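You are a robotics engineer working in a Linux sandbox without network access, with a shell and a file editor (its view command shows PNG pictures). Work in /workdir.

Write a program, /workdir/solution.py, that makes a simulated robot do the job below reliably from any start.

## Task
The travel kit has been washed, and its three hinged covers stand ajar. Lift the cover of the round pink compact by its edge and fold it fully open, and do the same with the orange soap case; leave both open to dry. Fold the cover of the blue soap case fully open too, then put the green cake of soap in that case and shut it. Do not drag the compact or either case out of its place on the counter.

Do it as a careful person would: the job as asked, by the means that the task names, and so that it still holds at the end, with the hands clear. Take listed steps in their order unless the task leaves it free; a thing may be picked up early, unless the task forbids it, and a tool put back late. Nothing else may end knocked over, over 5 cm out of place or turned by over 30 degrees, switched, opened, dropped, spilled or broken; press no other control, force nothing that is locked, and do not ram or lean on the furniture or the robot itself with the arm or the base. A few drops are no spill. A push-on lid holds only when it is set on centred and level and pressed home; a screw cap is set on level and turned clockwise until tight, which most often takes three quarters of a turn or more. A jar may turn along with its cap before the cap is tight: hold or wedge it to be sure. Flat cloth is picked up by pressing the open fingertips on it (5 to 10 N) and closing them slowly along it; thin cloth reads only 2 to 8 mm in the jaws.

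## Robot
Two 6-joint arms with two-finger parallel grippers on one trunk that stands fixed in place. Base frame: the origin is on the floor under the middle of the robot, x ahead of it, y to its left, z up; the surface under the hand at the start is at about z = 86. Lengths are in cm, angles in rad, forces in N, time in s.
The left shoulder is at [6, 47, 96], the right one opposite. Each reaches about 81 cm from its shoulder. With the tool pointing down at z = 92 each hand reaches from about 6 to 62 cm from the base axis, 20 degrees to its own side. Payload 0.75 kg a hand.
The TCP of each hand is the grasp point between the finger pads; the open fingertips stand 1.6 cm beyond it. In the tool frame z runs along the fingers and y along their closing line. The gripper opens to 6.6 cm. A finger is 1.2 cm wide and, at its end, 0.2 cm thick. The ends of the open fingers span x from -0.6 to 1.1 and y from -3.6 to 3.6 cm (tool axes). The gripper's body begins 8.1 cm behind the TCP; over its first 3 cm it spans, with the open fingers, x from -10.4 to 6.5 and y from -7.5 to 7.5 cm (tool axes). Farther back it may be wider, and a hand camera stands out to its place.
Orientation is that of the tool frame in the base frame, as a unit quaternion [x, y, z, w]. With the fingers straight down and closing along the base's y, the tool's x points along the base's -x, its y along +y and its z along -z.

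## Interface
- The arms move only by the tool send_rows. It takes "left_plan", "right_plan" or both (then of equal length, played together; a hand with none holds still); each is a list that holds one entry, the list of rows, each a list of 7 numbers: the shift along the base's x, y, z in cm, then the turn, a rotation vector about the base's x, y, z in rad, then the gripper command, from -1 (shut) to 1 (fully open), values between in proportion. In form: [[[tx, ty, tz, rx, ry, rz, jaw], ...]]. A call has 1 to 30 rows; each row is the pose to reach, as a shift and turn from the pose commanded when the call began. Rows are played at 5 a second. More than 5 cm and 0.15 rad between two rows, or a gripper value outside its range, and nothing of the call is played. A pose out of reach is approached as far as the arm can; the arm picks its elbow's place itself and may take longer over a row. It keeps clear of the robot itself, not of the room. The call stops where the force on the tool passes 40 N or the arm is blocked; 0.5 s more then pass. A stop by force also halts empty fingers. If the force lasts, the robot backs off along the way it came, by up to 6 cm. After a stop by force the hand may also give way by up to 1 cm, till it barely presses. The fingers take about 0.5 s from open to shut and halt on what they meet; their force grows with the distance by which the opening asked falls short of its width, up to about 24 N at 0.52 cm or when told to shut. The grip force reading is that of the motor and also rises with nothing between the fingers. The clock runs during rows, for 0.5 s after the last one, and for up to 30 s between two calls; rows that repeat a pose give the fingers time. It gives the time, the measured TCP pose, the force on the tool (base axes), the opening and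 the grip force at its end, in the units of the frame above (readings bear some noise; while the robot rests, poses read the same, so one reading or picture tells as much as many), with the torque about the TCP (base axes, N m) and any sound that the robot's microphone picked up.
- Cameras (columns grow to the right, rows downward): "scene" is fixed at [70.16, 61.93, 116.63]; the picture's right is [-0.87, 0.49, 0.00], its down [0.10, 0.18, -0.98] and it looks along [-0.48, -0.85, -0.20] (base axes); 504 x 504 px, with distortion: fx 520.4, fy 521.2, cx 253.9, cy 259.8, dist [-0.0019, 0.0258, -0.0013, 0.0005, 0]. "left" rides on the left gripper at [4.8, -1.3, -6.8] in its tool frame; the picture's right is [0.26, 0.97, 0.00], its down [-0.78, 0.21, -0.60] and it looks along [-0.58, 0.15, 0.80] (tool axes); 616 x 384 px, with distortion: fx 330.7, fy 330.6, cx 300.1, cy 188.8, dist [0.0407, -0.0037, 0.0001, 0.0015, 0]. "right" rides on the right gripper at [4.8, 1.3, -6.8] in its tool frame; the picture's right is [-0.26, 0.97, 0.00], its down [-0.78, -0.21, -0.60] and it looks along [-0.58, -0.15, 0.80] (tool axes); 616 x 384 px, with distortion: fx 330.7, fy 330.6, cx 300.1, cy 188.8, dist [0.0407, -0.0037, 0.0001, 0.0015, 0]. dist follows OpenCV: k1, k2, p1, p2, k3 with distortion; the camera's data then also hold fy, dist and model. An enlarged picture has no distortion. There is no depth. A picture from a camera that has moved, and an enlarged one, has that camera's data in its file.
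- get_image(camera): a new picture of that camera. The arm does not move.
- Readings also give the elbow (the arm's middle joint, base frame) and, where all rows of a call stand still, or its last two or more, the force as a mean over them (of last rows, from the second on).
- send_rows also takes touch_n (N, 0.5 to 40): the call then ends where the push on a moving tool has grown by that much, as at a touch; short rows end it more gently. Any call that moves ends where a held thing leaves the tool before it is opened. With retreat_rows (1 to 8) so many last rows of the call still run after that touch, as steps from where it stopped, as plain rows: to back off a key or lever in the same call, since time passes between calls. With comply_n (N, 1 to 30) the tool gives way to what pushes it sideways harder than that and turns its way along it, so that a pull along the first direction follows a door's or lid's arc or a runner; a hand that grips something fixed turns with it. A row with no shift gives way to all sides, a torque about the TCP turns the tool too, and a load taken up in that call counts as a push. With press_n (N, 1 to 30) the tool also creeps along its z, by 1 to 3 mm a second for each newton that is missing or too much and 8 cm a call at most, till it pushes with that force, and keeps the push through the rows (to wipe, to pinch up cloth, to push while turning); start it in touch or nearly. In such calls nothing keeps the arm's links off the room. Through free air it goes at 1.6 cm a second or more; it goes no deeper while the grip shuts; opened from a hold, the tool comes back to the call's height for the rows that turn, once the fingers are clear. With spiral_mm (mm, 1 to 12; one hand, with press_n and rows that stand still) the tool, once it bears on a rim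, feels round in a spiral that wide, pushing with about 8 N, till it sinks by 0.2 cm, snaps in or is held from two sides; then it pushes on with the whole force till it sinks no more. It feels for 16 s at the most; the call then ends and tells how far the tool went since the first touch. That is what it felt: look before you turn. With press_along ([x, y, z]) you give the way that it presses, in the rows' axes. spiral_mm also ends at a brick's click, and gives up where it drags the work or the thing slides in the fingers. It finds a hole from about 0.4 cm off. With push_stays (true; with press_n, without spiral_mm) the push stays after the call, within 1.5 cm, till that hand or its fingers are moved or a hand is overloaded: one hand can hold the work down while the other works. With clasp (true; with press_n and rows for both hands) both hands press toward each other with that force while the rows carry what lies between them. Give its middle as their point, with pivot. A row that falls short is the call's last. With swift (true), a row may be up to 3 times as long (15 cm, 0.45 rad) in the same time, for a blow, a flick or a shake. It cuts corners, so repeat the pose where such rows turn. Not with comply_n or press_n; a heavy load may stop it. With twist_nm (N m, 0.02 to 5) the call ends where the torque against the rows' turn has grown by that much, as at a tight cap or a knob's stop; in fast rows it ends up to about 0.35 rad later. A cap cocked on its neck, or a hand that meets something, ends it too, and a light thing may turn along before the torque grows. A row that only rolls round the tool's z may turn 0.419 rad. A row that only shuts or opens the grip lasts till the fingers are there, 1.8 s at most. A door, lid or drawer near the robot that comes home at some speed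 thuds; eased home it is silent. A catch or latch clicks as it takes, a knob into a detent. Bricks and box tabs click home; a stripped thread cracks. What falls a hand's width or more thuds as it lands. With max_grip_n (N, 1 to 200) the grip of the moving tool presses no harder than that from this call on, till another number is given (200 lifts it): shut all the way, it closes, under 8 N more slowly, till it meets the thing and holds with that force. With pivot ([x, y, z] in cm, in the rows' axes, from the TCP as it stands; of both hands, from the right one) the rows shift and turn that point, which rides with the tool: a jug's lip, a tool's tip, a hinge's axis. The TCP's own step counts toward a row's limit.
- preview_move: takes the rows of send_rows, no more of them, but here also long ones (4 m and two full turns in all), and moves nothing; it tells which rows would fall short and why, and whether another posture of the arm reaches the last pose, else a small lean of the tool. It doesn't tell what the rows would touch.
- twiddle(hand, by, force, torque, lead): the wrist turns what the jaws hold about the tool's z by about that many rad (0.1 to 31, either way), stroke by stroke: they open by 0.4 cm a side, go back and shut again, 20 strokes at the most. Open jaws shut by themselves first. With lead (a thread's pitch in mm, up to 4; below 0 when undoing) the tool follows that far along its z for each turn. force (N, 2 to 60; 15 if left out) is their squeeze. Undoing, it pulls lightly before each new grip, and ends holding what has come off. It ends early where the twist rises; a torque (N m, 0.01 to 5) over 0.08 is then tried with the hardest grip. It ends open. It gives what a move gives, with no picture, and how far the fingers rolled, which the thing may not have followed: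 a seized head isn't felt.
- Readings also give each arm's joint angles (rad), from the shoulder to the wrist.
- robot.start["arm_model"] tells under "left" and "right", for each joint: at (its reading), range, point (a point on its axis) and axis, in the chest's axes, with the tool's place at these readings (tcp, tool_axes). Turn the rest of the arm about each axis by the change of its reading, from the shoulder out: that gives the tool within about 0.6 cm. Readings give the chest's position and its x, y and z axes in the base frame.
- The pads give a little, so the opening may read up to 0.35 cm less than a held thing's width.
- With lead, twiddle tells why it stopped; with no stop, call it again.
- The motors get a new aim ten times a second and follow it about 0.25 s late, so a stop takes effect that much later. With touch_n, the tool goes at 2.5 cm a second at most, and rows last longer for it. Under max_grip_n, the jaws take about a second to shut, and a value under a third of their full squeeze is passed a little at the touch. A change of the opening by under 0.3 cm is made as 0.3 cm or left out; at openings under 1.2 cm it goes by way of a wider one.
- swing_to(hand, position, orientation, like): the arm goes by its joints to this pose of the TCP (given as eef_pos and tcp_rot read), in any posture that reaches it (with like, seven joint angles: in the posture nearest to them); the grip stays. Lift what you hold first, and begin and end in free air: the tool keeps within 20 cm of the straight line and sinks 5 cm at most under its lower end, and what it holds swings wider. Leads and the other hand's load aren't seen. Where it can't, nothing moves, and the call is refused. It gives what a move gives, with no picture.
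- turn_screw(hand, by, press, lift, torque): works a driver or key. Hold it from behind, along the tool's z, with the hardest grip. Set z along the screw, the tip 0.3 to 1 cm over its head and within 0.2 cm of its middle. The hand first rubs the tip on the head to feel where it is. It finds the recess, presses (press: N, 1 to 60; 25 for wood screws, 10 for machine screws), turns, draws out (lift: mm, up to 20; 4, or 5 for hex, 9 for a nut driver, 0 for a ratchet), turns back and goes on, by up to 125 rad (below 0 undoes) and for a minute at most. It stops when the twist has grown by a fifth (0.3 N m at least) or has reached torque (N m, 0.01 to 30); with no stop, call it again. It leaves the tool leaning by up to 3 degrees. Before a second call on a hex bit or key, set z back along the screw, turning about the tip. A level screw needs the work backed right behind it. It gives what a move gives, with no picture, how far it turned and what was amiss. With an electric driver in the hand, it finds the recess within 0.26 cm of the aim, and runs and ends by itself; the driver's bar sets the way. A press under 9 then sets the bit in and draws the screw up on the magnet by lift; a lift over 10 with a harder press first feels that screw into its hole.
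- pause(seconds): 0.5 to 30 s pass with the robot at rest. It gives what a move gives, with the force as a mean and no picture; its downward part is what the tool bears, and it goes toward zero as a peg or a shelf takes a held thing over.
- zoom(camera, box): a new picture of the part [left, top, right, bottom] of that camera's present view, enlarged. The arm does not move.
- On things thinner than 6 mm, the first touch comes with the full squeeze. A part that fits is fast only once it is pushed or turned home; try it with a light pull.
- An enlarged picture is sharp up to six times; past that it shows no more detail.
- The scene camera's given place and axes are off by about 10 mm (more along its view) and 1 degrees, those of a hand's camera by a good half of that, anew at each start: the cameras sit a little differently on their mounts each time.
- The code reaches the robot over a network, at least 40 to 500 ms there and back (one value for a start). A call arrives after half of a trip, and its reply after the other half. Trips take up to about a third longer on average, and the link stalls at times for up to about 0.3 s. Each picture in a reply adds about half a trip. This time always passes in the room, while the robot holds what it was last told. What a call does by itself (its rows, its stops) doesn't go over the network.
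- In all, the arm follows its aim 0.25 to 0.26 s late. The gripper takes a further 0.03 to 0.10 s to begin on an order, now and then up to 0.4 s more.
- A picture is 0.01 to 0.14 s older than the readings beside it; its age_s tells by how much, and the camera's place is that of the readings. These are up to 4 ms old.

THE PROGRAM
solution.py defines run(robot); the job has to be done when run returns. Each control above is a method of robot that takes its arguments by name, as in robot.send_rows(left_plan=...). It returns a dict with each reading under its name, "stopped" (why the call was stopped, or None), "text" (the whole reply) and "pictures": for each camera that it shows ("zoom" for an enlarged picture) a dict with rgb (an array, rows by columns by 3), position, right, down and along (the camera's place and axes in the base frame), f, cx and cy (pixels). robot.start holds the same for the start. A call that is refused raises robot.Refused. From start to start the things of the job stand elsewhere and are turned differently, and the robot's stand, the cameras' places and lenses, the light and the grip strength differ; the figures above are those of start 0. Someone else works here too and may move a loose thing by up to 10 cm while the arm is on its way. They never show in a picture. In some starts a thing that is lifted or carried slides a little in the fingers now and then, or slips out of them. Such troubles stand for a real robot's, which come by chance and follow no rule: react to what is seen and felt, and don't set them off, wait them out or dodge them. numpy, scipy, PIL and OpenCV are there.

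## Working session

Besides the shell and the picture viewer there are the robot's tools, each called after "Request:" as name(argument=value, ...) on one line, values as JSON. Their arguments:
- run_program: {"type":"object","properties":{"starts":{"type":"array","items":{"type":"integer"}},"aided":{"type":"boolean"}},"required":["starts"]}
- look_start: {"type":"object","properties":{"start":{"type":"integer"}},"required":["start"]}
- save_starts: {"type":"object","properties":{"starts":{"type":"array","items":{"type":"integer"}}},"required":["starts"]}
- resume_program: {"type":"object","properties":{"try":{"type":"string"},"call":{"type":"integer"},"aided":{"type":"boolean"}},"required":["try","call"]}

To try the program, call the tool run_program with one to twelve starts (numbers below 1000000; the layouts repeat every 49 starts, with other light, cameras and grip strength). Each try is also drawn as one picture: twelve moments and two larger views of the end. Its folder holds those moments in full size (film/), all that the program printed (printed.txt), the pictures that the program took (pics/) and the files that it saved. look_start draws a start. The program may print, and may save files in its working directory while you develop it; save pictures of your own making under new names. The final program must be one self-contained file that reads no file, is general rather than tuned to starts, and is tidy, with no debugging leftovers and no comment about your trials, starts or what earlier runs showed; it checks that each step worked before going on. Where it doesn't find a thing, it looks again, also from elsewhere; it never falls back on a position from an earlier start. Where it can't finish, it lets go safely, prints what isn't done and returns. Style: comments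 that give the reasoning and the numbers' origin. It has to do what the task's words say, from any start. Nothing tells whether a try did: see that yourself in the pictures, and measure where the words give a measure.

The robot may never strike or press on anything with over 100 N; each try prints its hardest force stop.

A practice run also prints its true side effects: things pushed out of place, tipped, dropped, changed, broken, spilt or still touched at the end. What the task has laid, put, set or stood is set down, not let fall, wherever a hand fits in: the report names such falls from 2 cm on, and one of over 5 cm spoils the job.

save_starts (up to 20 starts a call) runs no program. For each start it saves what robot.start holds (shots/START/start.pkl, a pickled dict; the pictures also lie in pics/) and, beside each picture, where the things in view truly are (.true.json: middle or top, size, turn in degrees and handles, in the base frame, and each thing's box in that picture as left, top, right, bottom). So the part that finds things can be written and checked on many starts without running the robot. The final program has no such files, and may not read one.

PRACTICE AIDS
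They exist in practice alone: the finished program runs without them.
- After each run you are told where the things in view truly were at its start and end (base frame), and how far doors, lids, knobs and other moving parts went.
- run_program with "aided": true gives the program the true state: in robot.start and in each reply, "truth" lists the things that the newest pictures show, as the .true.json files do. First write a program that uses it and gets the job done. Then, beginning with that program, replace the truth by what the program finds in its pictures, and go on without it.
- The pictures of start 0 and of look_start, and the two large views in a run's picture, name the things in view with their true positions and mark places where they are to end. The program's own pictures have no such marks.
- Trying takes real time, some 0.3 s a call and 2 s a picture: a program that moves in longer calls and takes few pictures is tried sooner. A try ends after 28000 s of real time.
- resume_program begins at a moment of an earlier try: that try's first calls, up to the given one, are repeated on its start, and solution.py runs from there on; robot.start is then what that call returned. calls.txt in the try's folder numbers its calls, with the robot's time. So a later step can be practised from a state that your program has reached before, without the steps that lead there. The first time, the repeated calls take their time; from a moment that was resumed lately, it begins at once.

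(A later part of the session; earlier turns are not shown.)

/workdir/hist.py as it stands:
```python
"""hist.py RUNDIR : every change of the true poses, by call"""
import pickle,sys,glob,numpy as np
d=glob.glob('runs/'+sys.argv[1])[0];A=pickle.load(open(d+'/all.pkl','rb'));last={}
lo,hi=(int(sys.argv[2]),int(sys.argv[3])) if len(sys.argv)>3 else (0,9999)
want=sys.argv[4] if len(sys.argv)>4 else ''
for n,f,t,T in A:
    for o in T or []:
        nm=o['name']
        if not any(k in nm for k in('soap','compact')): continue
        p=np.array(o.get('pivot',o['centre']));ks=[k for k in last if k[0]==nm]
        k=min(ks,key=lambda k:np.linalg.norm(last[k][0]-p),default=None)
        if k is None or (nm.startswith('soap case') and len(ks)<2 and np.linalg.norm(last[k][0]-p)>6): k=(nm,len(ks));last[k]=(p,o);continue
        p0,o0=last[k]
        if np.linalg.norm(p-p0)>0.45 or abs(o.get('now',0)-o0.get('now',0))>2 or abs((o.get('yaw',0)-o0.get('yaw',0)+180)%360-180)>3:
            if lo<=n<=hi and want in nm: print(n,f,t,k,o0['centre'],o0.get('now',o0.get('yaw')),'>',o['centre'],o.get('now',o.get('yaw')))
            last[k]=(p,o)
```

Request:
run_program(starts=[293,342,265,278,283,285,288,281], aided=true)

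```text
start 293: the program ran to its end; ended at 457 s after 214 calls; force stops 0; side effects: none; picture: runs/051_start293/film.png
truly, at the start (base frame, cm): compact lid middle [53.1, -10.0, 90.0], turned to 50.0 degrees (shut 0.0, open 125.0); soap case lid middle [57.5, 10.4, 91.5], turned to 29.8 degrees (shut 0.0, open 130.0); soap case lid middle [42.3, 23.0, 91.5], turned to 29.8 degrees (shut 0.0, open 130.0); cake of soap middle [40.9, -6.7, 87.3], turned -109.0 degrees; soap case middle [58.2, 10.1, 87.6], turned 69.0 degrees; soap case middle [41.6, 23.0, 87.6], turned -90.0 degrees; folded glasses middle [58.5, -57.0, 88.1], turned -85.0 degrees; silver bangle middle [59.5, -73.0, 86.6], turned 0.0 degrees; press stud middle [51.6, 31.5, 86.7], turned -96.0 degrees; press stud middle [51.5, 34.2, 86.7], turned -100.0 degrees; press stud middle [54.1, 31.6, 86.7], turned -91.0 degrees; stud tray middle [53.9, 33.0, 86.7], turned -90.0 degrees; press stud middle [51.8, 36.8, 86.7], turned -88.0 degrees; press stud middle [54.1, 34.4, 86.7], turned -100.0 degrees; press stud middle [54.2, 36.9, 86.7], turned -99.0 degrees; press lever middle [67.7, 24.0, 114.3], turned to -0.0 degrees (shut 0.0, open 38.0)
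truly, at the end (base frame, cm): compact lid middle [57.4, -9.5, 89.8], turned to 125.0 degrees (shut 0.0, open 125.0); soap case lid middle [57.9, 10.1, 89.8], turned to -0.0 degrees (shut 0.0, open 130.0); soap case lid middle [47.4, 23.0, 91.6], turned to 130.0 degrees (shut 0.0, open 130.0); cake of soap middle [58.2, 10.3, 87.7], turned -107.0 degrees; soap case middle [57.8, 10.1, 87.6], turned 72.0 degrees; press stud middle [51.8, 36.8, 86.7], turned -88.0 degrees; press stud middle [51.5, 34.2, 86.7], turned -100.0 degrees; soap case middle [41.3, 23.1, 87.6], turned -90.0 degrees; press stud middle [54.2, 36.9, 86.7], turned -99.0 degrees; press stud middle [51.6, 31.5, 86.7], turned -96.0 degrees; press stud middle [54.1, 34.4, 86.7], turned -100.0 degrees; stud tray middle [53.9, 33.0, 86.7], turned -90.0 degrees; folded glasses middle [58.5, -57.0, 88.1], turned -85.0 degrees; press stud middle [54.1, 31.6, 86.7], turned -91.0 degrees; measuring jug middle [61.5, -35.0, 93.2], turned -60.0 degrees
truly, parts that move: compact lid turns from 0 (shut) to 125 (open) degrees: 50 at the start, 49.9 to 125 on the way, 125 at the end; soap case lid turns from 0 (shut) to 130 (open) degrees: 29.8 at the start, 29.8 to 65.5 on the way, 65.5 at the end; soap case lid turns from 0 (shut) to 130 (open) degrees: 29.8 at the start, 29.8 to 29.8 on the way, 29.8 at the end; press lever turns from 0 (shut) to 38 (open) degrees: -0 at the start, -0 to -0 on the way, -0 at the end; cleaner start button slides from 0 (shut) to 3 (open) mm: -0 at the start, -0 to -0 on the way, -0 at the end; platform top drawer slides from 0 (shut) to 346 (open) mm: 0 at the start, 0 to 0 on the way, 0 at the end; peg jaw turns from 0 (shut) to 22 (open) degrees: -0 at the start, -0 to -0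 on the way, -0 at the end; peg jaw turns from 0 (shut) to 22 (open) degrees: -0 at the start, -0 to -0 on the way, -0 at the end

start 342: the program ran to its end; ended at 447 s after 217 calls; force stops 0; side effects: none; picture: runs/051_start342/film.png
truly, at the start (base frame, cm): compact lid middle [53.1, -10.0, 90.0], turned to 50.0 degrees (shut 0.0, open 125.0); soap case lid middle [57.5, 10.4, 91.5], turned to 29.8 degrees (shut 0.0, open 130.0); soap case lid middle [42.3, 23.0, 91.5], turned to 29.8 degrees (shut 0.0, open 130.0); cake of soap middle [40.9, -6.7, 87.3], turned -109.0 degrees; soap case middle [58.2, 10.1, 87.6], turned 69.0 degrees; folded glasses middle [58.5, -57.0, 88.1], turned -85.0 degrees; silver bangle middle [59.5, -73.0, 86.6], turned 0.0 degrees; soap case middle [41.6, 23.0, 87.6], turned -90.0 degrees; cleaner start button middle [67.3, -80.0, 88.6], slid to -0.0 (shut 0.0, open 0.3); soaking bowl middle [56.9, -95.0, 90.0], turned -90.0 degrees; press stud middle [51.6, 31.5, 86.7], turned -96.0 degrees; press stud middle [51.5, 34.2, 86.7], turned -100.0 degrees; tank lid middle [76.8, -73.0, 98.1], turned to -0.0 degrees (shut 0.0, open 105.0); press stud middle [54.1, 31.6, 86.7], turned -91.0 degrees; press lever middle [67.7, 24.0, 114.3], turned to -0.0 degrees (shut 0.0, open 38.0); powder compact middle [51.6, -10.0, 86.5], turned -90.0 degrees
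truly, at the end (base frame, cm): compact lid middle [57.2, -9.7, 89.8], turned to 124.9 degrees (shut 0.0, open 125.0); soap case lid middle [57.6, 10.3, 89.8], turned to -0.0 degrees (shut 0.0, open 130.0); soap case lid middle [47.5, 23.1, 91.6], turned to 130.0 degrees (shut 0.0, open 130.0); cake of soap middle [58.1, 10.4, 87.7], turned -97.0 degrees; soap case middle [57.6, 10.3, 87.6], turned 81.0 degrees; soap case middle [41.5, 23.2, 87.6], turned -91.0 degrees; press stud middle [51.6, 31.5, 86.7], turned -96.0 degrees; stud tray middle [53.9, 33.0, 86.7], turned -90.0 degrees; folded glasses middle [58.5, -57.0, 88.1], turned -85.0 degrees; press stud middle [54.1, 31.6, 86.7], turned -91.0 degrees; measuring jug middle [61.5, -35.0, 93.2], turned -60.0 degrees
truly, parts that move: compact lid turns from 0 (shut) to 125 (open) degrees: 50 at the start, 49.9 to 125 on the way, 124.9 at the end; soap case lid turns from 0 (shut) to 130 (open) degrees: 29.8 at the start, 29.8 to 29.8 on the way, 29.8 at the end; soap case lid turns from 0 (shut) to 130 (open) degrees: 29.8 at the start, 29.8 to 61 on the way, 61 at the end; cleaner start button slides from 0 (shut) to 3 (open) mm: -0 at the start, -0 to -0 on the way, -0 at the end; tank lid turns from 0 (shut) to 105 (open) degrees: -0 at the start, -0 to -0 on the way, -0 at the end; press lever turns from 0 (shut) to 38 (open) degrees: -0 at the start, -0 to -0 on the way, -0 at the end; platform top drawer slides from 0 (shut) to 346 (open) mm: 0 at the start, 0 to 0 on the way, 0 at the end; peg jaw turns from 0 (shut) to 22 (open) degrees: -0 at the start, -0 to -0 on the way, -0 at the end

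start 265: the program ran to its end; ended at 396 s after 185 calls; force stops 0; side effects: none; picture: runs/051_start265/film.png
truly, at the start (base frame, cm): compact lid middle [52.0, -20.0, 90.0], turned to 50.0 degrees (shut 0.0, open 125.0); soap case lid middle [52.1, -8.6, 91.5], turned to 29.8 degrees (shut 0.0, open 130.0); soap case lid middle [41.2, 13.0, 91.5], turned to 29.8 degrees (shut 0.0, open 130.0); cake of soap middle [39.4, -12.9, 87.3], turned -43.0 degrees; soap case middle [52.6, -8.1, 87.6], turned 131.0 degrees; soap case middle [40.5, 13.0, 87.6], turned -90.0 degrees; powder compact middle [50.5, -20.0, 86.5], turned -90.0 degrees; press stud middle [51.6, 21.5, 86.7], turned -96.0 degrees; press stud middle [51.5, 24.2, 86.7], turned -100.0 degrees; press stud middle [54.1, 21.6, 86.7], turned -91.0 degrees; press stud middle [51.8, 26.8, 86.7], turned -88.0 degrees; stud tray middle [53.9, 23.0, 86.7], turned -90.0 degrees; press stud middle [54.1, 24.4, 86.7], turned -100.0 degrees; press stud middle [54.2, 26.9, 86.7], turned -99.0 degrees; tailor chalk middle [49.9, 35.9, 86.3], turned 20.0 degrees; press lever middle [67.7, 14.0, 114.3], turned to -0.0 degrees (shut 0.0, open 38.0)
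truly, at the end (base frame, cm): compact lid middle [56.3, -19.6, 89.8], turned to 125.0 degrees (shut 0.0, open 125.0); soap case lid middle [51.4, -8.2, 89.8], turned to -0.0 degrees (shut 0.0, open 130.0); soap case lid middle [46.1, 13.1, 91.6], turned to 130.0 degrees (shut 0.0, open 130.0); cake of soap middle [50.9, -8.3, 87.7], turned -47.0 degrees; soap case middle [51.3, -8.2, 87.6], turned 131.0 degrees; thread spool middle [50.9, 44.0, 88.6], turned 0.0 degrees; thimble middle [48.9, 50.0, 87.1], turned 0.0 degrees; tailor chalk middle [49.9, 35.9, 86.3], turned 20.0 degrees; measuring jug middle [60.3, -45.0, 93.2], turned -60.0 degrees; leather tab middle [51.9, 60.0, 86.2], turned -86.0 degrees; thread spool middle [58.9, 45.0, 88.6], turned 0.0 degrees; press stud middle [51.8, 26.8, 86.7], turned -88.0 degrees; bobbin middle [58.9, 38.0, 86.6], turned 0.0 degrees; press stud middle [51.5, 24.2, 86.7], turned -100.0 degrees; press stud middle [54.2, 26.9, 86.7], turned -99.0 degrees; folded glasses middle [57.4, -67.0, 88.1], turned -85.0 degrees
truly, parts that move: compact lid turns from 0 (shut) to 125 (open) degrees: 50 at the start, 49.9 to 125 on the way, 125 at the end; soap case lid turns from 0 (shut) to 130 (open) degrees: 29.8 at the start, 29.8 to 29.8 on the way, 29.8 at the end; soap case lid turns from 0 (shut) to 130 (open) degrees: 29.8 at the start, 29.8 to 29.8 on the way, 29.8 at the end; press lever turns from 0 (shut) to 38 (open) degrees: -0 at the start, -0 to -0 on the way, -0 at the end; peg jaw turns from 0 (shut) to 22 (open) degrees: -0 at the start, -0 to -0 on the way, -0 at the end; soap case lid turns from 0 (shut) to 130 (open) degrees: 29.8 at the start, 29.8 to 29.8 on the way, 29.8 at the end; soap case lid turns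 from 0 (shut) to 130 (open) degrees: 29.8 at the start, 29.8 to 29.8 on the way, 29.8 at the end; soap case lid turns from 0 (shut) to 130 (open) degrees: 29.8 at the start, 29.8 to 29.8 on the way, 29.8 at the end

start 278: the program ran to its end; ended at 466 s after 194 calls; force stops 0; side effects: none; picture: runs/051_start278/film.png
truly, at the start (base frame, cm): compact lid middle [51.0, -20.0, 90.0], turned to 50.0 degrees (shut 0.0, open 125.0); soap case lid middle [56.3, -8.4, 91.5], turned to 29.8 degrees (shut 0.0, open 130.0); soap case lid middle [40.2, 13.0, 91.5], turned to 29.8 degrees (shut 0.0, open 130.0); cake of soap middle [31.5, -13.2, 87.3], turned -12.0 degrees; soap case middle [57.0, -8.6, 87.6], turned 72.0 degrees; soap case middle [39.5, 13.0, 87.6], turned -90.0 degrees; folded glasses middle [56.4, -67.0, 88.1], turned -85.0 degrees; press stud middle [51.6, 21.5, 86.7], turned -96.0 degrees; press stud middle [51.5, 24.2, 86.7], turned -100.0 degrees; silver bangle middle [57.4, -83.0, 86.6], turned 0.0 degrees; press stud middle [54.1, 21.6, 86.7], turned -91.0 degrees; press stud middle [51.8, 26.8, 86.7], turned -88.0 degrees; stud tray middle [53.9, 23.0, 86.7], turned -90.0 degrees; press stud middle [54.1, 24.4, 86.7], turned -100.0 degrees; press stud middle [54.2, 26.9, 86.7], turned -99.0 degrees; tailor chalk middle [49.9, 35.9, 86.3], turned 20.0 degrees
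truly, at the end (base frame, cm): compact lid middle [54.0, -19.9, 89.8], turned to 125.0 degrees (shut 0.0, open 125.0); soap case lid middle [55.8, -9.1, 89.8], turned to 0.0 degrees (shut 0.0, open 130.0); soap case lid middle [45.1, 13.1, 91.6], turned to 130.0 degrees (shut 0.0, open 130.0); cake of soap middle [55.7, -9.1, 87.7], turned 63.0 degrees; soap case middle [55.8, -9.1, 87.6], turned 64.0 degrees; measuring jug middle [59.4, -45.0, 93.2], turned -60.0 degrees; press stud middle [51.8, 26.8, 86.7], turned -88.0 degrees; press stud middle [51.5, 24.2, 86.7], turned -100.0 degrees; press stud middle [54.2, 26.9, 86.7], turned -99.0 degrees; folded glasses middle [56.4, -67.0, 88.1], turned -85.0 degrees; powder compact middle [48.3, -20.3, 86.5], turned -86.0 degrees; press stud middle [54.1, 24.4, 86.7], turned -100.0 degrees; press stud middle [51.6, 21.5, 86.7], turned -96.0 degrees
truly, parts that move: compact lid turns from 0 (shut) to 125 (open) degrees: 50 at the start, 49.9 to 125 on the way, 125 at the end; soap case lid turns from 0 (shut) to 130 (open) degrees: 29.8 at the start, 29.8 to 29.8 on the way, 29.8 at the end; soap case lid turns from 0 (shut) to 130 (open) degrees: 29.8 at the start, 29.8 to 29.8 on the way, 29.8 at the end; press lever turns from 0 (shut) to 38 (open) degrees: -0 at the start, -0 to -0 on the way, -0 at the end; platform top drawer slides from 0 (shut) to 346 (open) mm: 0 at the start, 0 to 0 on the way, 0 at the end; peg jaw turns from 0 (shut) to 22 (open) degrees: -0 at the start, -0 to -0 on the way, -0 at the end; peg jaw turns from 0 (shut) to 22 (open) degrees: -0 at the start, -0 to -0 on the way, -0 at the end; peg jaw turns from 0 (shut) to 22 (open) degrees: -0 at the start, -0 to -0 on the way, -0 at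 the end

start 283: the program ran to its end; ended at 419 s after 203 calls; force stops 0; side effects: none; picture: runs/051_start283/film.png
truly, at the start (base frame, cm): compact lid middle [46.5, -13.4, 90.0], turned to 50.0 degrees (shut 0.0, open 125.0); soap case lid middle [45.7, 1.2, 91.5], turned to 29.8 degrees (shut 0.0, open 130.0); soap case lid middle [35.7, 19.6, 91.5], turned to 29.8 degrees (shut 0.0, open 130.0); cake of soap middle [23.4, -7.5, 87.3], turned 50.0 degrees; soap case middle [46.4, 0.9, 87.6], turned 68.0 degrees; soap case middle [35.0, 19.6, 87.6], turned -90.0 degrees; powder compact middle [45.0, -13.4, 86.5], turned -90.0 degrees; press stud middle [51.6, 21.5, 86.7], turned -96.0 degrees; press stud middle [51.5, 24.2, 86.7], turned -100.0 degrees; press stud middle [51.8, 26.8, 86.7], turned -88.0 degrees; press stud middle [54.1, 21.6, 86.7], turned -91.0 degrees; stud tray middle [53.9, 23.0, 86.7], turned -90.0 degrees; press stud middle [54.1, 24.4, 86.7], turned -100.0 degrees; press stud middle [54.2, 26.9, 86.7], turned -99.0 degrees; tailor chalk middle [49.9, 35.9, 86.3], turned 20.0 degrees; thread spool middle [50.9, 44.0, 88.6], turned 0.0 degrees
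truly, at the end (base frame, cm): compact lid middle [50.5, -13.0, 89.8], turned to 125.0 degrees (shut 0.0, open 125.0); soap case lid middle [46.2, 0.4, 89.8], turned to -0.0 degrees (shut 0.0, open 130.0); soap case lid middle [40.9, 19.6, 91.6], turned to 130.0 degrees (shut 0.0, open 130.0); cake of soap middle [46.2, 0.5, 87.7], turned 65.0 degrees; soap case middle [46.2, 0.5, 87.6], turned 65.0 degrees; thread spool middle [50.9, 44.0, 88.6], turned 0.0 degrees; thimble middle [48.9, 50.0, 87.1], turned 0.0 degrees; measuring jug middle [54.9, -38.5, 93.2], turned -60.0 degrees; folded glasses middle [51.9, -60.4, 88.1], turned -85.0 degrees; tailor chalk middle [49.9, 35.9, 86.3], turned 20.0 degrees; leather tab middle [51.9, 60.0, 86.2], turned -86.0 degrees; soap case middle [34.9, 19.6, 87.6], turned -90.0 degrees; thread spool middle [58.9, 45.0, 88.6], turned 0.0 degrees; press stud middle [51.8, 26.8, 86.7], turned -88.0 degrees; bobbin middle [58.9, 38.0, 86.6], turned 0.0 degrees; press stud middle [51.5, 24.2, 86.7], turned -100.0 degrees
truly, parts that move: compact lid turns from 0 (shut) to 125 (open) degrees: 50 at the start, 49.9 to 125 on the way, 125 at the end; soap case lid turns from 0 (shut) to 130 (open) degrees: 29.8 at the start, 29.8 to 29.8 on the way, 29.8 at the end; soap case lid turns from 0 (shut) to 130 (open) degrees: 29.8 at the start, 29.8 to 29.8 on the way, 29.8 at the end; soap case lid turns from 0 (shut) to 130 (open) degrees: 50.6 at the start, 50.6 to 67 on the way, 67 at the end; soap case lid turns from 0 (shut) to 130 (open) degrees: 59 at the start, 59 to 66.9 on the way, 66.9 at the end; peg jaw turns from 0 (shut) to 22 (open) degrees: -0 at the start, -0 to -0 on the way, -0 at the end; soap case lid turns from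 0 (shut) to 130 (open) degrees: 51.4 at the start, 51.4 to 130 on the way, 130 at the end; soap case lid turns from 0 (shut) to 130 (open) degrees: 54.5 at the start, 54.5 to 61.8 on the way, 61.8 at the end

start 285: the program ran to its end; ended at 494 s after 212 calls; force stops 0; side effects: none; picture: runs/051_start285/film.png
truly, at the start (base frame, cm): compact lid middle [50.1, -15.0, 90.0], turned to 50.0 degrees (shut 0.0, open 125.0); soap case lid middle [53.9, 3.6, 91.5], turned to 29.8 degrees (shut 0.0, open 130.0); soap case lid middle [39.3, 18.0, 91.5], turned to 29.8 degrees (shut 0.0, open 130.0); cake of soap middle [33.5, -11.1, 87.3], turned -152.0 degrees; soap case middle [54.4, 3.1, 87.6], turned 42.0 degrees; soap case middle [38.6, 18.0, 87.6], turned -90.0 degrees; powder compact middle [48.6, -15.0, 86.5], turned -90.0 degrees; press stud middle [51.6, 26.5, 86.7], turned -96.0 degrees; press stud middle [51.5, 29.2, 86.7], turned -100.0 degrees; press stud middle [54.1, 26.6, 86.7], turned -91.0 degrees; press stud middle [51.8, 31.8, 86.7], turned -88.0 degrees; stud tray middle [53.9, 28.0, 86.7], turned -90.0 degrees; press stud middle [54.1, 29.4, 86.7], turned -100.0 degrees; press stud middle [54.2, 31.9, 86.7], turned -99.0 degrees; press lever middle [67.7, 19.0, 114.3], turned to -0.0 degrees (shut 0.0, open 38.0); tailor chalk middle [49.9, 40.9, 86.3], turned 20.0 degrees
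truly, at the end (base frame, cm): compact lid middle [54.2, -14.8, 89.8], turned to 125.0 degrees (shut 0.0, open 125.0); soap case lid middle [53.7, 3.9, 89.8], turned to -0.0 degrees (shut 0.0, open 130.0); soap case lid middle [44.5, 17.9, 91.6], turned to 130.0 degrees (shut 0.0, open 130.0); cake of soap middle [53.4, 3.5, 87.7], turned -147.0 degrees; soap case middle [53.7, 3.9, 87.6], turned 35.0 degrees; thread spool middle [50.9, 49.0, 88.6], turned 0.0 degrees; thimble middle [48.9, 55.0, 87.1], turned 0.0 degrees; tailor chalk middle [49.9, 40.9, 86.3], turned 20.0 degrees; measuring jug middle [58.5, -40.0, 93.2], turned -60.0 degrees; press stud middle [51.8, 31.8, 86.7], turned -88.0 degrees; thread spool middle [58.9, 50.0, 88.6], turned 0.0 degrees; press stud middle [51.5, 29.2, 86.7], turned -100.0 degrees; folded glasses middle [55.5, -62.0, 88.1], turned -85.0 degrees; press stud middle [54.2, 31.9, 86.7], turned -99.0 degrees; soap case middle [38.5, 17.9, 87.6], turned -91.0 degrees; leather tab middle [51.9, 65.0, 86.2], turned -86.0 degrees
truly, parts that move: compact lid turns from 0 (shut) to 125 (open) degrees: 50 at the start, 49.9 to 125 on the way, 125 at the end; soap case lid turns from 0 (shut) to 130 (open) degrees: 29.8 at the start, 29.8 to 66.3 on the way, 66.3 at the end; soap case lid turns from 0 (shut) to 130 (open) degrees: 29.8 at the start, 29.8 to 57.4 on the way, 57.4 at the end; press lever turns from 0 (shut) to 38 (open) degrees: -0 at the start, -0 to -0 on the way, -0 at the end; platform top drawer slides from 0 (shut) to 346 (open) mm: 0 at the start, 0 to 0 on the way, 0 at the end; press ram slides from 0 (shut) to 38 (open) mm: 0 at the start, 0 to 0 on the way, 0 at the end; peg jaw turns from 0 (shut) to 22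 (open) degrees: -0 at the start, -0 to -0 on the way, -0 at the end; peg jaw turns from 0 (shut) to 22 (open) degrees: -0 at the start, -0 to -0 on the way, -0 at the end

start 288: the program ran to its end; ended at 696 s after 330 calls; force stops 0; side effects: none; picture: runs/051_start288/film.png
truly, at the start (base frame, cm): compact lid middle [46.5, -9.2, 90.0], turned to 50.0 degrees (shut 0.0, open 125.0); soap case lid middle [52.3, 12.7, 91.5], turned to 29.8 degrees (shut 0.0, open 130.0); soap case lid middle [35.7, 23.8, 91.5], turned to 29.8 degrees (shut 0.0, open 130.0); cake of soap middle [34.9, 7.7, 87.3], turned -89.0 degrees; soap case middle [52.9, 12.4, 87.6], turned 65.0 degrees; soap case middle [35.0, 23.8, 87.6], turned -90.0 degrees; powder compact middle [45.0, -9.2, 86.5], turned -90.0 degrees; press stud middle [51.6, 26.5, 86.7], turned -96.0 degrees; press stud middle [51.5, 29.2, 86.7], turned -100.0 degrees; press stud middle [54.1, 26.6, 86.7], turned -91.0 degrees; press stud middle [51.8, 31.8, 86.7], turned -88.0 degrees; stud tray middle [53.9, 28.0, 86.7], turned -90.0 degrees; press stud middle [54.1, 29.4, 86.7], turned -100.0 degrees; press stud middle [54.2, 31.9, 86.7], turned -99.0 degrees; tailor chalk middle [49.9, 40.9, 86.3], turned 20.0 degrees; press lever middle [67.7, 19.0, 114.3], turned to -0.0 degrees (shut 0.0, open 38.0)
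truly, at the end (base frame, cm): compact lid middle [50.7, -8.8, 89.8], turned to 125.0 degrees (shut 0.0, open 125.0); soap case lid middle [53.4, 15.4, 89.8], turned to -0.0 degrees (shut 0.0, open 130.0); soap case lid middle [40.7, 23.8, 91.6], turned to 130.0 degrees (shut 0.0, open 130.0); cake of soap middle [53.2, 15.4, 87.7], turned -121.0 degrees; soap case middle [53.4, 15.4, 87.6], turned 59.0 degrees; thread spool middle [50.9, 49.0, 88.6], turned 0.0 degrees; thimble middle [48.9, 55.0, 87.1], turned 0.0 degrees; folded glasses middle [51.9, -56.2, 88.1], turned -85.0 degrees; tailor chalk middle [49.9, 40.9, 86.3], turned 20.0 degrees; soap case middle [34.7, 23.8, 87.6], turned -90.0 degrees; measuring jug middle [54.9, -34.3, 93.2], turned -60.0 degrees; press stud middle [51.8, 31.8, 86.7], turned -88.0 degrees; press stud middle [51.5, 29.2, 86.7], turned -100.0 degrees; thread spool middle [58.9, 50.0, 88.6], turned 0.0 degrees; press stud middle [54.2, 31.9, 86.7], turned -99.0 degrees; leather tab middle [51.9, 65.0, 86.2], turned -86.0 degrees
truly, parts that move: compact lid turns from 0 (shut) to 125 (open) degrees: 50 at the start, 49.9 to 125 on the way, 125 at the end; soap case lid turns from 0 (shut) to 130 (open) degrees: 29.8 at the start, 29.8 to 29.8 on the way, 29.8 at the end; soap case lid turns from 0 (shut) to 130 (open) degrees: 29.8 at the start, 29.8 to 130 on the way, 130 at the end; press lever turns from 0 (shut) to 38 (open) degrees: -0 at the start, -0 to -0 on the way, -0 at the end; platform top drawer slides from 0 (shut) to 346 (open) mm: 0 at the start, 0 to 0 on the way, 0 at the end; press ram slides from 0 (shut) to 38 (open) mm: 0 at the start, 0 to 0 on the way, 0 at the end; soap case lid turns from 0 (shut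) to 130 (open) degrees: 29.8 at the start, 29.8 to 29.8 on the way, 29.8 at the end; soap case lid turns from 0 (shut) to 130 (open) degrees: 29.8 at the start, 29.8 to 29.8 on the way, 29.8 at the end

start 281: the program ran to its end; ended at 489 s after 206 calls; force stops 0; side effects: none; picture: runs/051_start281/film.png
truly, at the start (base frame, cm): compact lid middle [46.5, -24.0, 90.0], turned to 50.0 degrees (shut 0.0, open 125.0); soap case lid middle [49.4, -4.1, 91.5], turned to 29.8 degrees (shut 0.0, open 130.0); soap case lid middle [35.7, 9.0, 91.5], turned to 29.8 degrees (shut 0.0, open 130.0); cake of soap middle [33.7, -11.6, 87.3], turned -162.0 degrees; soap case middle [49.2, -3.4, 87.6], turned -166.0 degrees; soap case middle [35.0, 9.0, 87.6], turned -90.0 degrees; folded glasses middle [51.9, -71.0, 88.1], turned -85.0 degrees; silver bangle middle [52.9, -87.0, 86.6], turned 0.0 degrees; press stud middle [51.6, 21.5, 86.7], turned -96.0 degrees; press stud middle [51.5, 24.2, 86.7], turned -100.0 degrees; press stud middle [54.1, 21.6, 86.7], turned -91.0 degrees; stud tray middle [53.9, 23.0, 86.7], turned -90.0 degrees; press stud middle [51.8, 26.8, 86.7], turned -88.0 degrees; press stud middle [54.1, 24.4, 86.7], turned -100.0 degrees; press stud middle [54.2, 26.9, 86.7], turned -99.0 degrees; measuring jug middle [54.9, -49.0, 93.2], turned -60.0 degrees
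truly, at the end (base frame, cm): compact lid middle [50.7, -23.7, 89.8], turned to 124.9 degrees (shut 0.0, open 125.0); soap case lid middle [48.5, -3.7, 89.8], turned to -0.0 degrees (shut 0.0, open 130.0); soap case lid middle [41.0, 9.1, 91.6], turned to 130.0 degrees (shut 0.0, open 130.0); cake of soap middle [48.7, -3.8, 87.7], turned -168.0 degrees; soap case middle [48.6, -3.7, 87.6], turned -170.0 degrees; measuring jug middle [54.9, -49.0, 93.2], turned -60.0 degrees; thread spool middle [50.9, 44.0, 88.6], turned 0.0 degrees; tailor chalk middle [49.9, 35.9, 86.3], turned 20.0 degrees; leather tab middle [51.9, 60.0, 86.2], turned -86.0 degrees; powder compact middle [45.0, -23.9, 86.5], turned -88.0 degrees; thread spool middle [58.9, 45.0, 88.6], turned 0.0 degrees; folded glasses middle [51.9, -71.0, 88.1], turned -85.0 degrees; bobbin middle [58.9, 38.0, 86.6], turned 0.0 degrees; press stud middle [51.5, 24.2, 86.7], turned -100.0 degrees; press stud middle [54.2, 26.9, 86.7], turned -99.0 degrees; press stud middle [54.1, 24.4, 86.7], turned -100.0 degrees
truly, parts that move: compact lid turns from 0 (shut) to 125 (open) degrees: 50 at the start, 49.9 to 125 on the way, 124.9 at the end; soap case lid turns from 0 (shut) to 130 (open) degrees: 29.8 at the start, 29.8 to 29.8 on the way, 29.8 at the end; soap case lid turns from 0 (shut) to 130 (open) degrees: 29.8 at the start, 29.8 to 29.8 on the way, 29.8 at the end; press lever turns from 0 (shut) to 38 (open) degrees: -0 at the start, -0 to -0 on the way, -0 at the end; platform top drawer slides from 0 (shut) to 346 (open) mm: 0 at the start, 0 to 0 on the way, 0 at the end; soap case lid turns from 0 (shut) to 130 (open) degrees: 29.8 at the start, 29.8 to 29.8 on the way, 29.8 at the end;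 soap case lid turns from 0 (shut) to 130 (open) degrees: 50.4 at the start, 50.4 to 61.4 on the way, 61.2 at the end; soap case lid turns from 0 (shut) to 130 (open) degrees: 93.3 at the start, 93.3 to 93.3 on the way, 93.3 at the end
```

```bash
cd /workdir; cat short.sh; ./short.sh runs/051_start288 2>&1 | cut -c1-170 | head -90
```

```text
#!/bin/bash
awk '{l=$0; if ($0 ~ /^#/) {sub(/.* g[0-9]+ /,"",l); if (l==last) next; last=l} print}' runs/$1/dev.log | grep -v "${2:-NOTHING}" | cut -c1-150
awk: fatal: cannot open file `runs/runs/051_start288/dev.log' for reading: No such file or directory
```

```bash
cd /workdir && python hist.py 051_start288 | grep -v "lid" | cut -c1-130 | head -60; echo; python hist.py 051_start278 | grep -i "compact" | cut -c1-130 | head -20
```

```text
70 send_rows 159.4 ('powder compact', 0) [45.0, -9.2, 86.5] -90.0 > [44.6, -9.3, 86.5] -86.0
132 send_rows 283.1 ('soap case', 0) [52.9, 12.4, 87.6] 65.0 > [52.4, 12.3, 87.6] 60.0
133 send_rows 286.2 ('soap case', 0) [52.4, 12.3, 87.6] 60.0 > [51.8, 12.6, 87.6] 53.0
150 send_rows 314.2 ('soap case', 0) [51.8, 12.6, 87.6] 53.0 > [51.7, 12.4, 88.0] 52.0
154 send_rows 321.9 ('soap case', 0) [51.7, 12.4, 88.0] 52.0 > [51.6, 12.7, 87.6] 53.0
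172 send_rows 356.9 ('cake of soap', 0) [34.9, 7.7, 87.3] -89.0 > [34.9, 7.7, 91.9] -89.0
173 send_rows 360.6 ('cake of soap', 0) [34.9, 7.7, 91.9] -89.0 > [48.5, 7.7, 87.3] -101.0
173 send_rows 360.6 ('soap case', 0) [51.6, 12.7, 87.6] 53.0 > [53.4, 15.3, 87.6] 59.0
197 send_rows 405.4 ('cake of soap', 0) [48.5, 7.7, 87.3] -101.0 > [48.5, 7.6, 91.2] -101.0
198 send_rows 407.3 ('cake of soap', 0) [48.5, 7.6, 91.2] -101.0 > [41.7, 8.3, 91.3] -89.0
200 send_rows 409.8 ('cake of soap', 0) [41.7, 8.3, 91.3] -89.0 > [41.6, 8.6, 88.0] -88.0
203 send_rows 413.6 ('cake of soap', 0) [41.6, 8.6, 88.0] -88.0 > [41.7, 8.4, 87.3] -89.0
225 send_rows 457.6 ('cake of soap', 0) [41.7, 8.4, 87.3] -89.0 > [42.5, 8.4, 87.3] -91.0
247 send_rows 499.4 ('cake of soap', 0) [42.5, 8.4, 87.3] -91.0 > [42.0, 8.0, 87.3] -82.0
270 send_rows 541.6 ('cake of soap', 0) [42.0, 8.0, 87.3] -82.0 > [41.8, 8.1, 91.5] -82.0
271 send_rows 546.0 ('cake of soap', 0) [41.8, 8.1, 91.5] -82.0 > [55.4, 12.7, 91.7] -116.0
272 send_rows 547.5 ('cake of soap', 0) [55.4, 12.7, 91.7] -116.0 > [53.7, 15.3, 91.6] -121.0
274 send_rows 549.6 ('cake of soap', 0) [53.7, 15.3, 91.6] -121.0 > [53.7, 15.5, 90.1] -121.0
277 send_rows 553.4 ('cake of soap', 0) [53.7, 15.5, 90.1] -121.0 > [53.6, 15.1, 89.2] -121.0
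278 send_rows 555.0 ('cake of soap', 0) [53.6, 15.1, 89.2] -121.0 > [53.2, 15.4, 87.7] -121.0

52 send_rows 129.6 ('compact lid', 0) [51.0, -20.0, 90.0] 50.0 > [51.6, -19.9, 90.5] 70.7
52 send_rows 129.6 ('powder compact', 0) [49.5, -20.0, 86.5] -90.0 > [49.0, -20.0, 86.5] -86.0
53 send_rows 135.3 ('compact lid', 0) [51.6, -19.9, 90.5] 70.7 > [54.1, -19.7, 90.2] 113.4
54 send_rows 137.2 ('compact lid', 0) [54.1, -19.7, 90.2] 113.4 > [54.7, -19.7, 89.8] 125.0
56 send_rows 140.7 ('compact lid', 0) [54.7, -19.7, 89.8] 125.0 > [55.2, -19.7, 89.8] 125.0
117 send_rows 270.1 ('compact lid', 0) [55.2, -19.7, 89.8] 125.0 > [54.5, -19.8, 89.8] 125.0
118 send_rows 271.8 ('powder compact', 0) [49.0, -20.0, 86.5] -86.0 > [48.5, -20.3, 86.5] -86.0
```

```bash
cd /workdir && ./short.sh 051_start288 2>&1 | cut -c1-140 | awk '/#12[0-9] /{f=1} f' | head -130
```

```text
#121 e[0 1 2] gap 6.6/6.6 F[ 2  0 -7] g0 53 12.4 87.6 66 0 73.4 |
 #124 view 28 blue case q 0.82 seen 1.00 est [53.61 11.73 65.46 73.14] chg [0.01 0.04 0.06] true [53.0, 12.4, 87.6, 66.0, 0, 73.4]
 #127 entry 29 blue case q 0.97 seen 0.40 est [53.57 11.72 65.71 73.35] chg [-0.04 -0.    0.1 ] true [53.0, 12.4, 87.6, 66.0, 0, 73.4]
#133 e[ 2  1 20] gap 4.2/4.2 F[ 1 -1 -3] g0 51.8 12.6 87.6 53 0 79.1 |
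#134 e[ 1  2 20] gap 4.5/4.6 F[12 11  3] g0 51.8 12.6 87.6 52 0 90.6 |
#135 e[ 1  2 20] gap 4.9/4.9 F[18 18  2] g0 51.8 12.6 87.6 52 0 102.4 |
 #141 view 30 blue case q 0.78 seen 1.00 est [ 52.48  11.95  51.27 102.53] chg [-0.02  0.02  0.05] true [51.8, 12.6, 87.6, 52.0, 0, 102.4]
plan blue case right [ 8.    1.    1.   89.    0.67  0.11  3.76 11.19]
 #143 view 31 blue case q 0.81 seen 1.00 est [ 52.46  11.94  51.24 102.53] chg [-0.02 -0.01  0.03] true [51.8, 12.6, 87.6, 52.0, 0, 102.4]
 #146 entry 32 blue case q 0.82 seen 0.61 est [ 52.43  11.92  51.29 102.58] chg [-0.04 -0.03 -0.01] true [51.8, 12.6, 87.6, 52.0, 0, 102.4]
#150 e[ 1  3 20] gap 3.7/3.7 F[-5 -8 -3] g0 51.7 12.4 88 52 5 102.4 |
#151 e[ 3  3 19] gap 4.8/4.8 F[-2 -3 10] g0 51.9 12.4 87.6 53 0 117.1 |
#152 e[ 3  3 19] gap 5.2/5.2 F[-12 -18   7] g0 51.9 12.4 87.6 52 0 127.1 |
#153 e[ 4  4 22] gap 5.5/5.6 F[-10 -18  10] g0 51.9 12.5 87.8 53 3 130 |
#154 e[0 3 4] gap 5.2/5.1 F[ 5  6 -7] g0 51.6 12.7 87.6 53 1 130 |
#156 e[-2  0  1] gap 0.0/0.0 F[15 22 -2] g26 51.7 12.7 87.6 53 0 130 |
 #159 view 33 blue case q 0.95 seen 0.95 est [ 52.29  12.02  52.55 130.1 ] chg [0.   0.   0.02] true [51.7, 12.7, 87.6, 53.0, 0, 130.0]
plan soap left cost 0.88 direct
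#161 e[ 1  2 -1] gap 6.6/6.6 F[9 0 6] g0 34.9 7.7 87.3 -89 0 0 | 51.7 12.7 87.6 53 0 130 |
 #164 view 34 blue case q 0.69 seen 0.89 est [ 52.25  12.04  52.44 130.25] chg [-0.07  0.06  0.01] true [51.7, 12.7, 87.6, 53.0, 0, 130.0]
 #166 view 35 soap q 0.95 seen 1.00 est [35.47  7.24 90.38  0.  ] chg [0.07 0.01 0.08] true [34.9, 7.7, 87.3, -89.0, 0, 0]
 #168 entry 36 soap q 0.94 seen 0.84 est [35.44  7.26 90.18  0.  ] chg [-0.04  0.02 -0.02] true [34.9, 7.7, 87.3, -89.0, 0, 0]
#172 e[0 0 0] gap 5.1/0.0 F[  1  -1 -10] g13 34.9 7.7 91.9 -89 1 0 | 51.7 12.7 87.6 53 0 130 |
  #173 STOP stopped in row 13 (left hand): the held thing left the tool; the commanded pose is now the measured one
blocked stopped in row 13 (left hand): the held thing left the tool; the commanded pose is now the measured one
#173 e[0 0 0] gap 2.7/0.0 F[-14  12  -6] g0 48.5 7.7 87.3 -101 0 0 | 53.4 15.3 87.6 59 0 130 |
 #178 view 37 blue case q 0.72 seen 0.87 est [ 54.01  14.71  58.3  130.13] chg [ 0.03  0.07 -0.02] true [53.4, 15.3, 87.6, 59.0, 0, 130.0]
soap in case False
 #181 view 38 soap q 0.71 seen 1.00 est [49.06  7.16 75.89  0.  ] chg [ 0.   -0.06 -0.02] true [48.5, 7.7, 87.3, -101.0, 0, 0]
 #183 view 39 soap q 0.69 seen 1.00 est [49.06  7.17 76.16  0.  ] chg [ 0.    0.01 -0.03] true [48.5, 7.7, 87.3, -101.0, 0, 0]
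 #185 view 40 soap q 0.73 seen 1.00 est [49.06  7.18 76.33  0.  ] chg [-0.01  0.03 -0.07] true [48.5, 7.7, 87.3, -101.0, 0, 0]
plan soap right cost 0.86 [42.  8.]
 #189 view 41 soap q 0.69 seen 1.00 est [49.06  7.15 77.2   0.  ] chg [ 0.01 -0.08 -0.08] true [48.5, 7.7, 87.3, -101.0, 0, 0]
 #191 entry 42 soap q 0.67 seen 0.90 est [49.14  7.15 76.77  0.  ] chg [ 0.1  -0.    0.02] true [48.5, 7.7, 87.3, -101.0, 0, 0]
#197 e[ 0  0 -4] gap 5.1/0.0 F[-1 -2 -9] g12 48.5 7.6 91.2 -101 0 0 | 53.5 15.4 87.6 59 0 130 |
#198 e[ 3  0 -3] gap 5.1/0.0 F[15 16 -5] g12 41.7 8.3 91.3 -89 0 0 | 53.5 15.4 87.6 59 0 130 |
 #199 in hand 43 q 0.79 seen 0.84 [ 0.1   0.06 -0.19] [-0.45  0.36 -0.66]
#200 e[ 1  0 -3] gap 5.1/0.0 F[4 3 4] g12 41.6 8.6 88 -88 0 0 | 53.5 15.4 87.6 59 0 130 |
#201 e[ 1  1 -4] gap 5.1/0.0 F[ 9  9 -7] g12 41.6 8.6 87.9 -88 0 0 | 53.5 15.4 87.6 59 0 130 |
#202 e[ 2 -1 -4] gap 5.1/0.0 F[ 3  4 -7] g12 41.7 8.4 87.9 -88 0 0 | 53.5 15.4 87.6 59 0 130 |
#203 e[ 2 -1  0] gap 5.1/0.0 F[1 0 4] g13 41.7 8.4 87.3 -89 0 0 | 53.5 15.4 87.6 59 0 130 |
 #207 view 44 soap q 0.78 seen 1.00 est [42.29  7.83 93.66  0.  ] chg [-0.   -0.03 -0.03] true [41.7, 8.4, 87.3, -89.0, 0, 0]
 #209 view 45 soap q 0.84 seen 1.00 est [42.28  7.82 92.98  0.  ] chg [-0.01 -0.   -0.03] true [41.7, 8.4, 87.3, -89.0, 0, 0]
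 #211 view 46 soap q 0.77 seen 1.00 est [42.29  7.85 92.92  0.  ] chg [ 0.03  0.05 -0.02] true [41.7, 8.4, 87.3, -89.0, 0, 0]
plan soap left cost 0.93 direct
 #216 view 47 blue case q 0.68 seen 0.89 est [ 54.    14.73  58.22 130.27] chg [0.02 0.05 0.04] true [53.5, 15.4, 87.6, 59.0, 0, 130.0]
 #218 view 48 soap q 0.92 seen 1.00 est [42.29  7.89 91.72  0.  ] chg [-0.04  0.11  0.09] true [41.7, 8.4, 87.3, -89.0, 0, 0]
 #220 entry 49 soap q 0.93 seen 0.88 est [42.27  7.91 90.23  0.  ] chg [-0.04  0.03 -0.  ] true [41.7, 8.4, 87.3, -89.0, 0, 0]
blocked the fingers did not close on the soap's width
#227 e[ 1  0 -1] gap 6.6/6.6 F[ 0 -2 -8] g0 42.5 8.4 87.3 -91 0 0 | 53.5 15.4 87.6 59 0 130 |
 #229 view 50 blue case q 0.69 seen 0.89 est [ 54.02  14.71  58.2  130.34] chg [-0.   -0.   -0.01] true [53.5, 15.4, 87.6, 59.0, 0, 130.0]
soap in case False
 #232 view 51 soap q 0.82 seen 1.00 est [ 43.09   7.93 -92.99   0.  ] chg [-0.    0.01 -0.02] true [42.5, 8.4, 87.3, -91.0, 0, 0]
 #234 view 52 soap q 0.77 seen 1.00 est [ 43.07   7.91 -92.91   0.  ] chg [-0.04 -0.03 -0.04] true [42.5, 8.4, 87.3, -91.0, 0, 0]
 #236 view 53 soap q 0.89 seen 1.00 est [ 43.08   7.92 -92.72   0.  ] chg [ 0.01  0.02 -0.01] true [42.5, 8.4, 87.3, -91.0, 0, 0]
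plan soap left cost 0.95 direct
 #239 view 54 blue case q 0.69 seen 0.89 est [ 54.02  14.72  58.21 130.37] chg [0.01 0.02 0.02] true [53.5, 15.4, 87.6, 59.0, 0, 130.0]
 #241 view 55 soap q 0.93 seen 1.00 est [ 43.07   7.92 -92.03   0.  ] chg [-0.04 -0.01  0.09] true [42.5, 8.4, 87.3, -91.0, 0, 0]
 #243 entry 56 soap q 0.94 seen 0.85 est [ 43.06   7.87 -92.24   0.  ] chg [-0.01 -0.05 -0.  ] true [42.5, 8.4, 87.3, -91.0, 0, 0]
  #247 STOP stopped in row 4 (left hand): the held thing left the tool; the commanded pose is now the measured one
blocked stopped in row 4 (left hand): the held thing left the tool; the commanded pose is now the measured one
#247 e[0 0 0] gap 2.0/0.0 F[-2  3 -1] g0 42 8 87.3 -82 0 0 | 53.5 15.4 87.6 59 0 130 |
 #252 view 57 blue case q 0.69 seen 0.89 est [ 54.03  14.73  58.18 130.34] chg [-0.    0.   -0.02] true [53.5, 15.4, 87.6, 59.0, 0, 130.0]
soap in case False
 #255 view 58 soap q 0.86 seen 1.00 est [42.6   7.56 96.18  0.  ] chg [ 0.02  0.01 -0.02] true [42.0, 8.0, 87.3, -82.0, 0, 0]
 #257 view 59 soap q 0.76 seen 1.00 est [42.61  7.54 95.91  0.  ] chg [ 0.02 -0.04 -0.02] true [42.0, 8.0, 87.3, -82.0, 0, 0]
 #259 view 60 soap q 0.95 seen 1.00 est [42.61  7.54 96.18  0.  ] chg [-0.02  0.01 -0.  ] true [42.0, 8.0, 87.3, -82.0, 0, 0]
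plan soap left cost 0.93 direct
 #262 view 61 blue case q 0.69 seen 0.89 est [ 54.04  14.74  58.18 130.4 ] chg [0.01 0.02 0.03] true [53.5, 15.4, 87.6, 59.0, 0, 130.0]
 #264 view 62 soap q 0.94 seen 1.00 est [42.59  7.53 96.61  0.  ] chg [-0.04 -0.03  0.09] true [42.0, 8.0, 87.3, -82.0, 0, 0]
 #266 entry 63 soap q 0.95 seen 0.81 est [42.63  7.48 96.48  0.  ] chg [ 0.04 -0.06 -0.  ] true [42.0, 8.0, 87.3, -82.0, 0, 0]
#270 e[-2  1 -3] gap 5.1/0.0 F[  2   0 -10] g13 41.8 8.1 91.5 -82 0 0 | 53.5 15.4 87.6 59 0 130 |
#272 e[-1  2 -4] gap 5.0/0.0 F[ 22 -14   0] g15 53.7 15.3 91.6 -121 15 0 | 53.5 15.4 87.6 59 0 130 |
 #273 in hand 64 q 0.84 seen 0.85 [-0.03 -0.12  0.21] [0.52 1.16 0.92]
#274 e[ 0  2 -2] gap 5.0/0.0 F[ 3 -2  5] g15 53.7 15.5 90.1 -121 16 0 | 53.5 15.4 87.6 59 0 130 |
#275 e[-1  1 -4] gap 5.0/0.0 F[-18  12  -3] g16 53.5 15.4 90 -121 15 0 | 53.5 15.4 87.6 59 0 130 |
#276 e[-1  1 -3] gap 5.0/0.0 F[ 5 -3 -8] g16 53.5 15.3 90.1 -121 16 0 | 53.5 15.4 87.6 59 0 130 |
#277 e[ 0 -1 -2] gap 5.0/0.0 F[ 4 -1  5] g16 53.6 15.1 89.2 -121 16 0 | 53.5 15.4 87.6 59 0 130 |
#280 e[0 0 0] gap 5.2/5.2 F[ 0 -1 -8] g0 53.2 15.4 87.7 -121 0 0 | 53.4 15.4 87.6 59 0 129.8 |
 #285 view 65 blue case q 0.70 seen 0.89 est [ 54.    14.73  58.1  130.19] chg [-0.    0.   -0.01] true [53.4, 15.4, 87.6, 59.0, 0, 129.8]
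soap in case True
plan blue case left [-1.    0.    0.   66.    0.63  0.07  2.63  1.71]
#287 e[0 1 0] gap 6.5/6.6 F[-18  13  -9] g0 53.4 15.4 87.6 59 0 129.8 |
 #288 view 66 blue case q 0.90 seen 1.00 est [ 53.96  14.77  58.01 129.65] chg [-0.09  0.06 -0.13] true [53.4, 15.4, 87.6, 59.0, 0, 129.8]
 #293 entry 67 blue case q 0.77 seen 0.50 est [ 53.91  14.8   58.31 129.42] chg [-0.09  0.03  0.  ] true [53.4, 15.4, 87.6, 59.0, 0, 129.8]
#296 e[ 0  1 -1] gap 0.0/0.0 F[-21   4   2] g24 53.4 15.4 87.6 59 0 56.9 |
#297 e[-1  1  0] gap 0.0/0.0 F[25 -5 -4] g25 53.4 15.4 87.6 59 0 55.9 |
 #302 view 68 blue case q 0.94 seen 1.00 est [54.02 14.77 57.87 54.55] chg [ 0.   -0.   -0.01] true [53.4, 15.4, 87.6, 59.0, 0, 55.9]
plan blue case left [-1.    0.    0.   51.    1.29  0.04  1.8  10.97]
 #305 view 69 blue case q 0.91 seen 0.97 est [54.01 14.76 57.98 54.74] chg [-0.02 -0.02 -0.03] true [53.4, 15.4, 87.6, 59.0, 0, 55.9]
 #308 entry 70 blue case q 0.94 seen 0.79 est [54.05 14.75 58.1  55.5 ] chg [ 0.05 -0.02 -0.02] true [53.4, 15.4, 87.6, 59.0, 0, 55.9]
#311 e[0 0 1] gap 0.0/0.0 F[-10   9   5] g25 53.4 15.4 87.6 59 0 3 |
#312 e[ 3 -2 12] gap 0.0/0.0 F[-3  2 10] g25 53.4 15.4 87.6 59 0 2.3 |
  #313 ['heard: click', 'click']
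#313 e[ 3 -3 17] gap 0.0/0.0 F[ 2 -4 12] g26 53.4 15.4 87.6 59 0 0.4 |
#314 e[ 0  1 -1] gap 0.0/0.0 F[ 0 -1 -8] g25 53.4 15.4 87.6 59 0 -0 |
 #318 view 71 blue case q 0.88 seen 1.00 est [53.97 14.71 58.05  1.05] chg [-0.01  0.   -0.02] true [53.4, 15.4, 87.6, 59.0, 0, -0.0]
 #323 view 72 pink compact q 0.77 seen 1.00 est [ 45.42  -9.8  -86.01 123.8 ] chg [-0.   -0.    0.07] true [44.9, -9.2, 86.5, -85.0, 0, 125.
 #328 view 73 orange case q 0.75 seen 0.92 est [ 35.37  23.32 -90.36 128.55] chg [-0.03  0.01  0.02] true [34.7, 23.8, 87.6, -90.0, 0, 130.0
```

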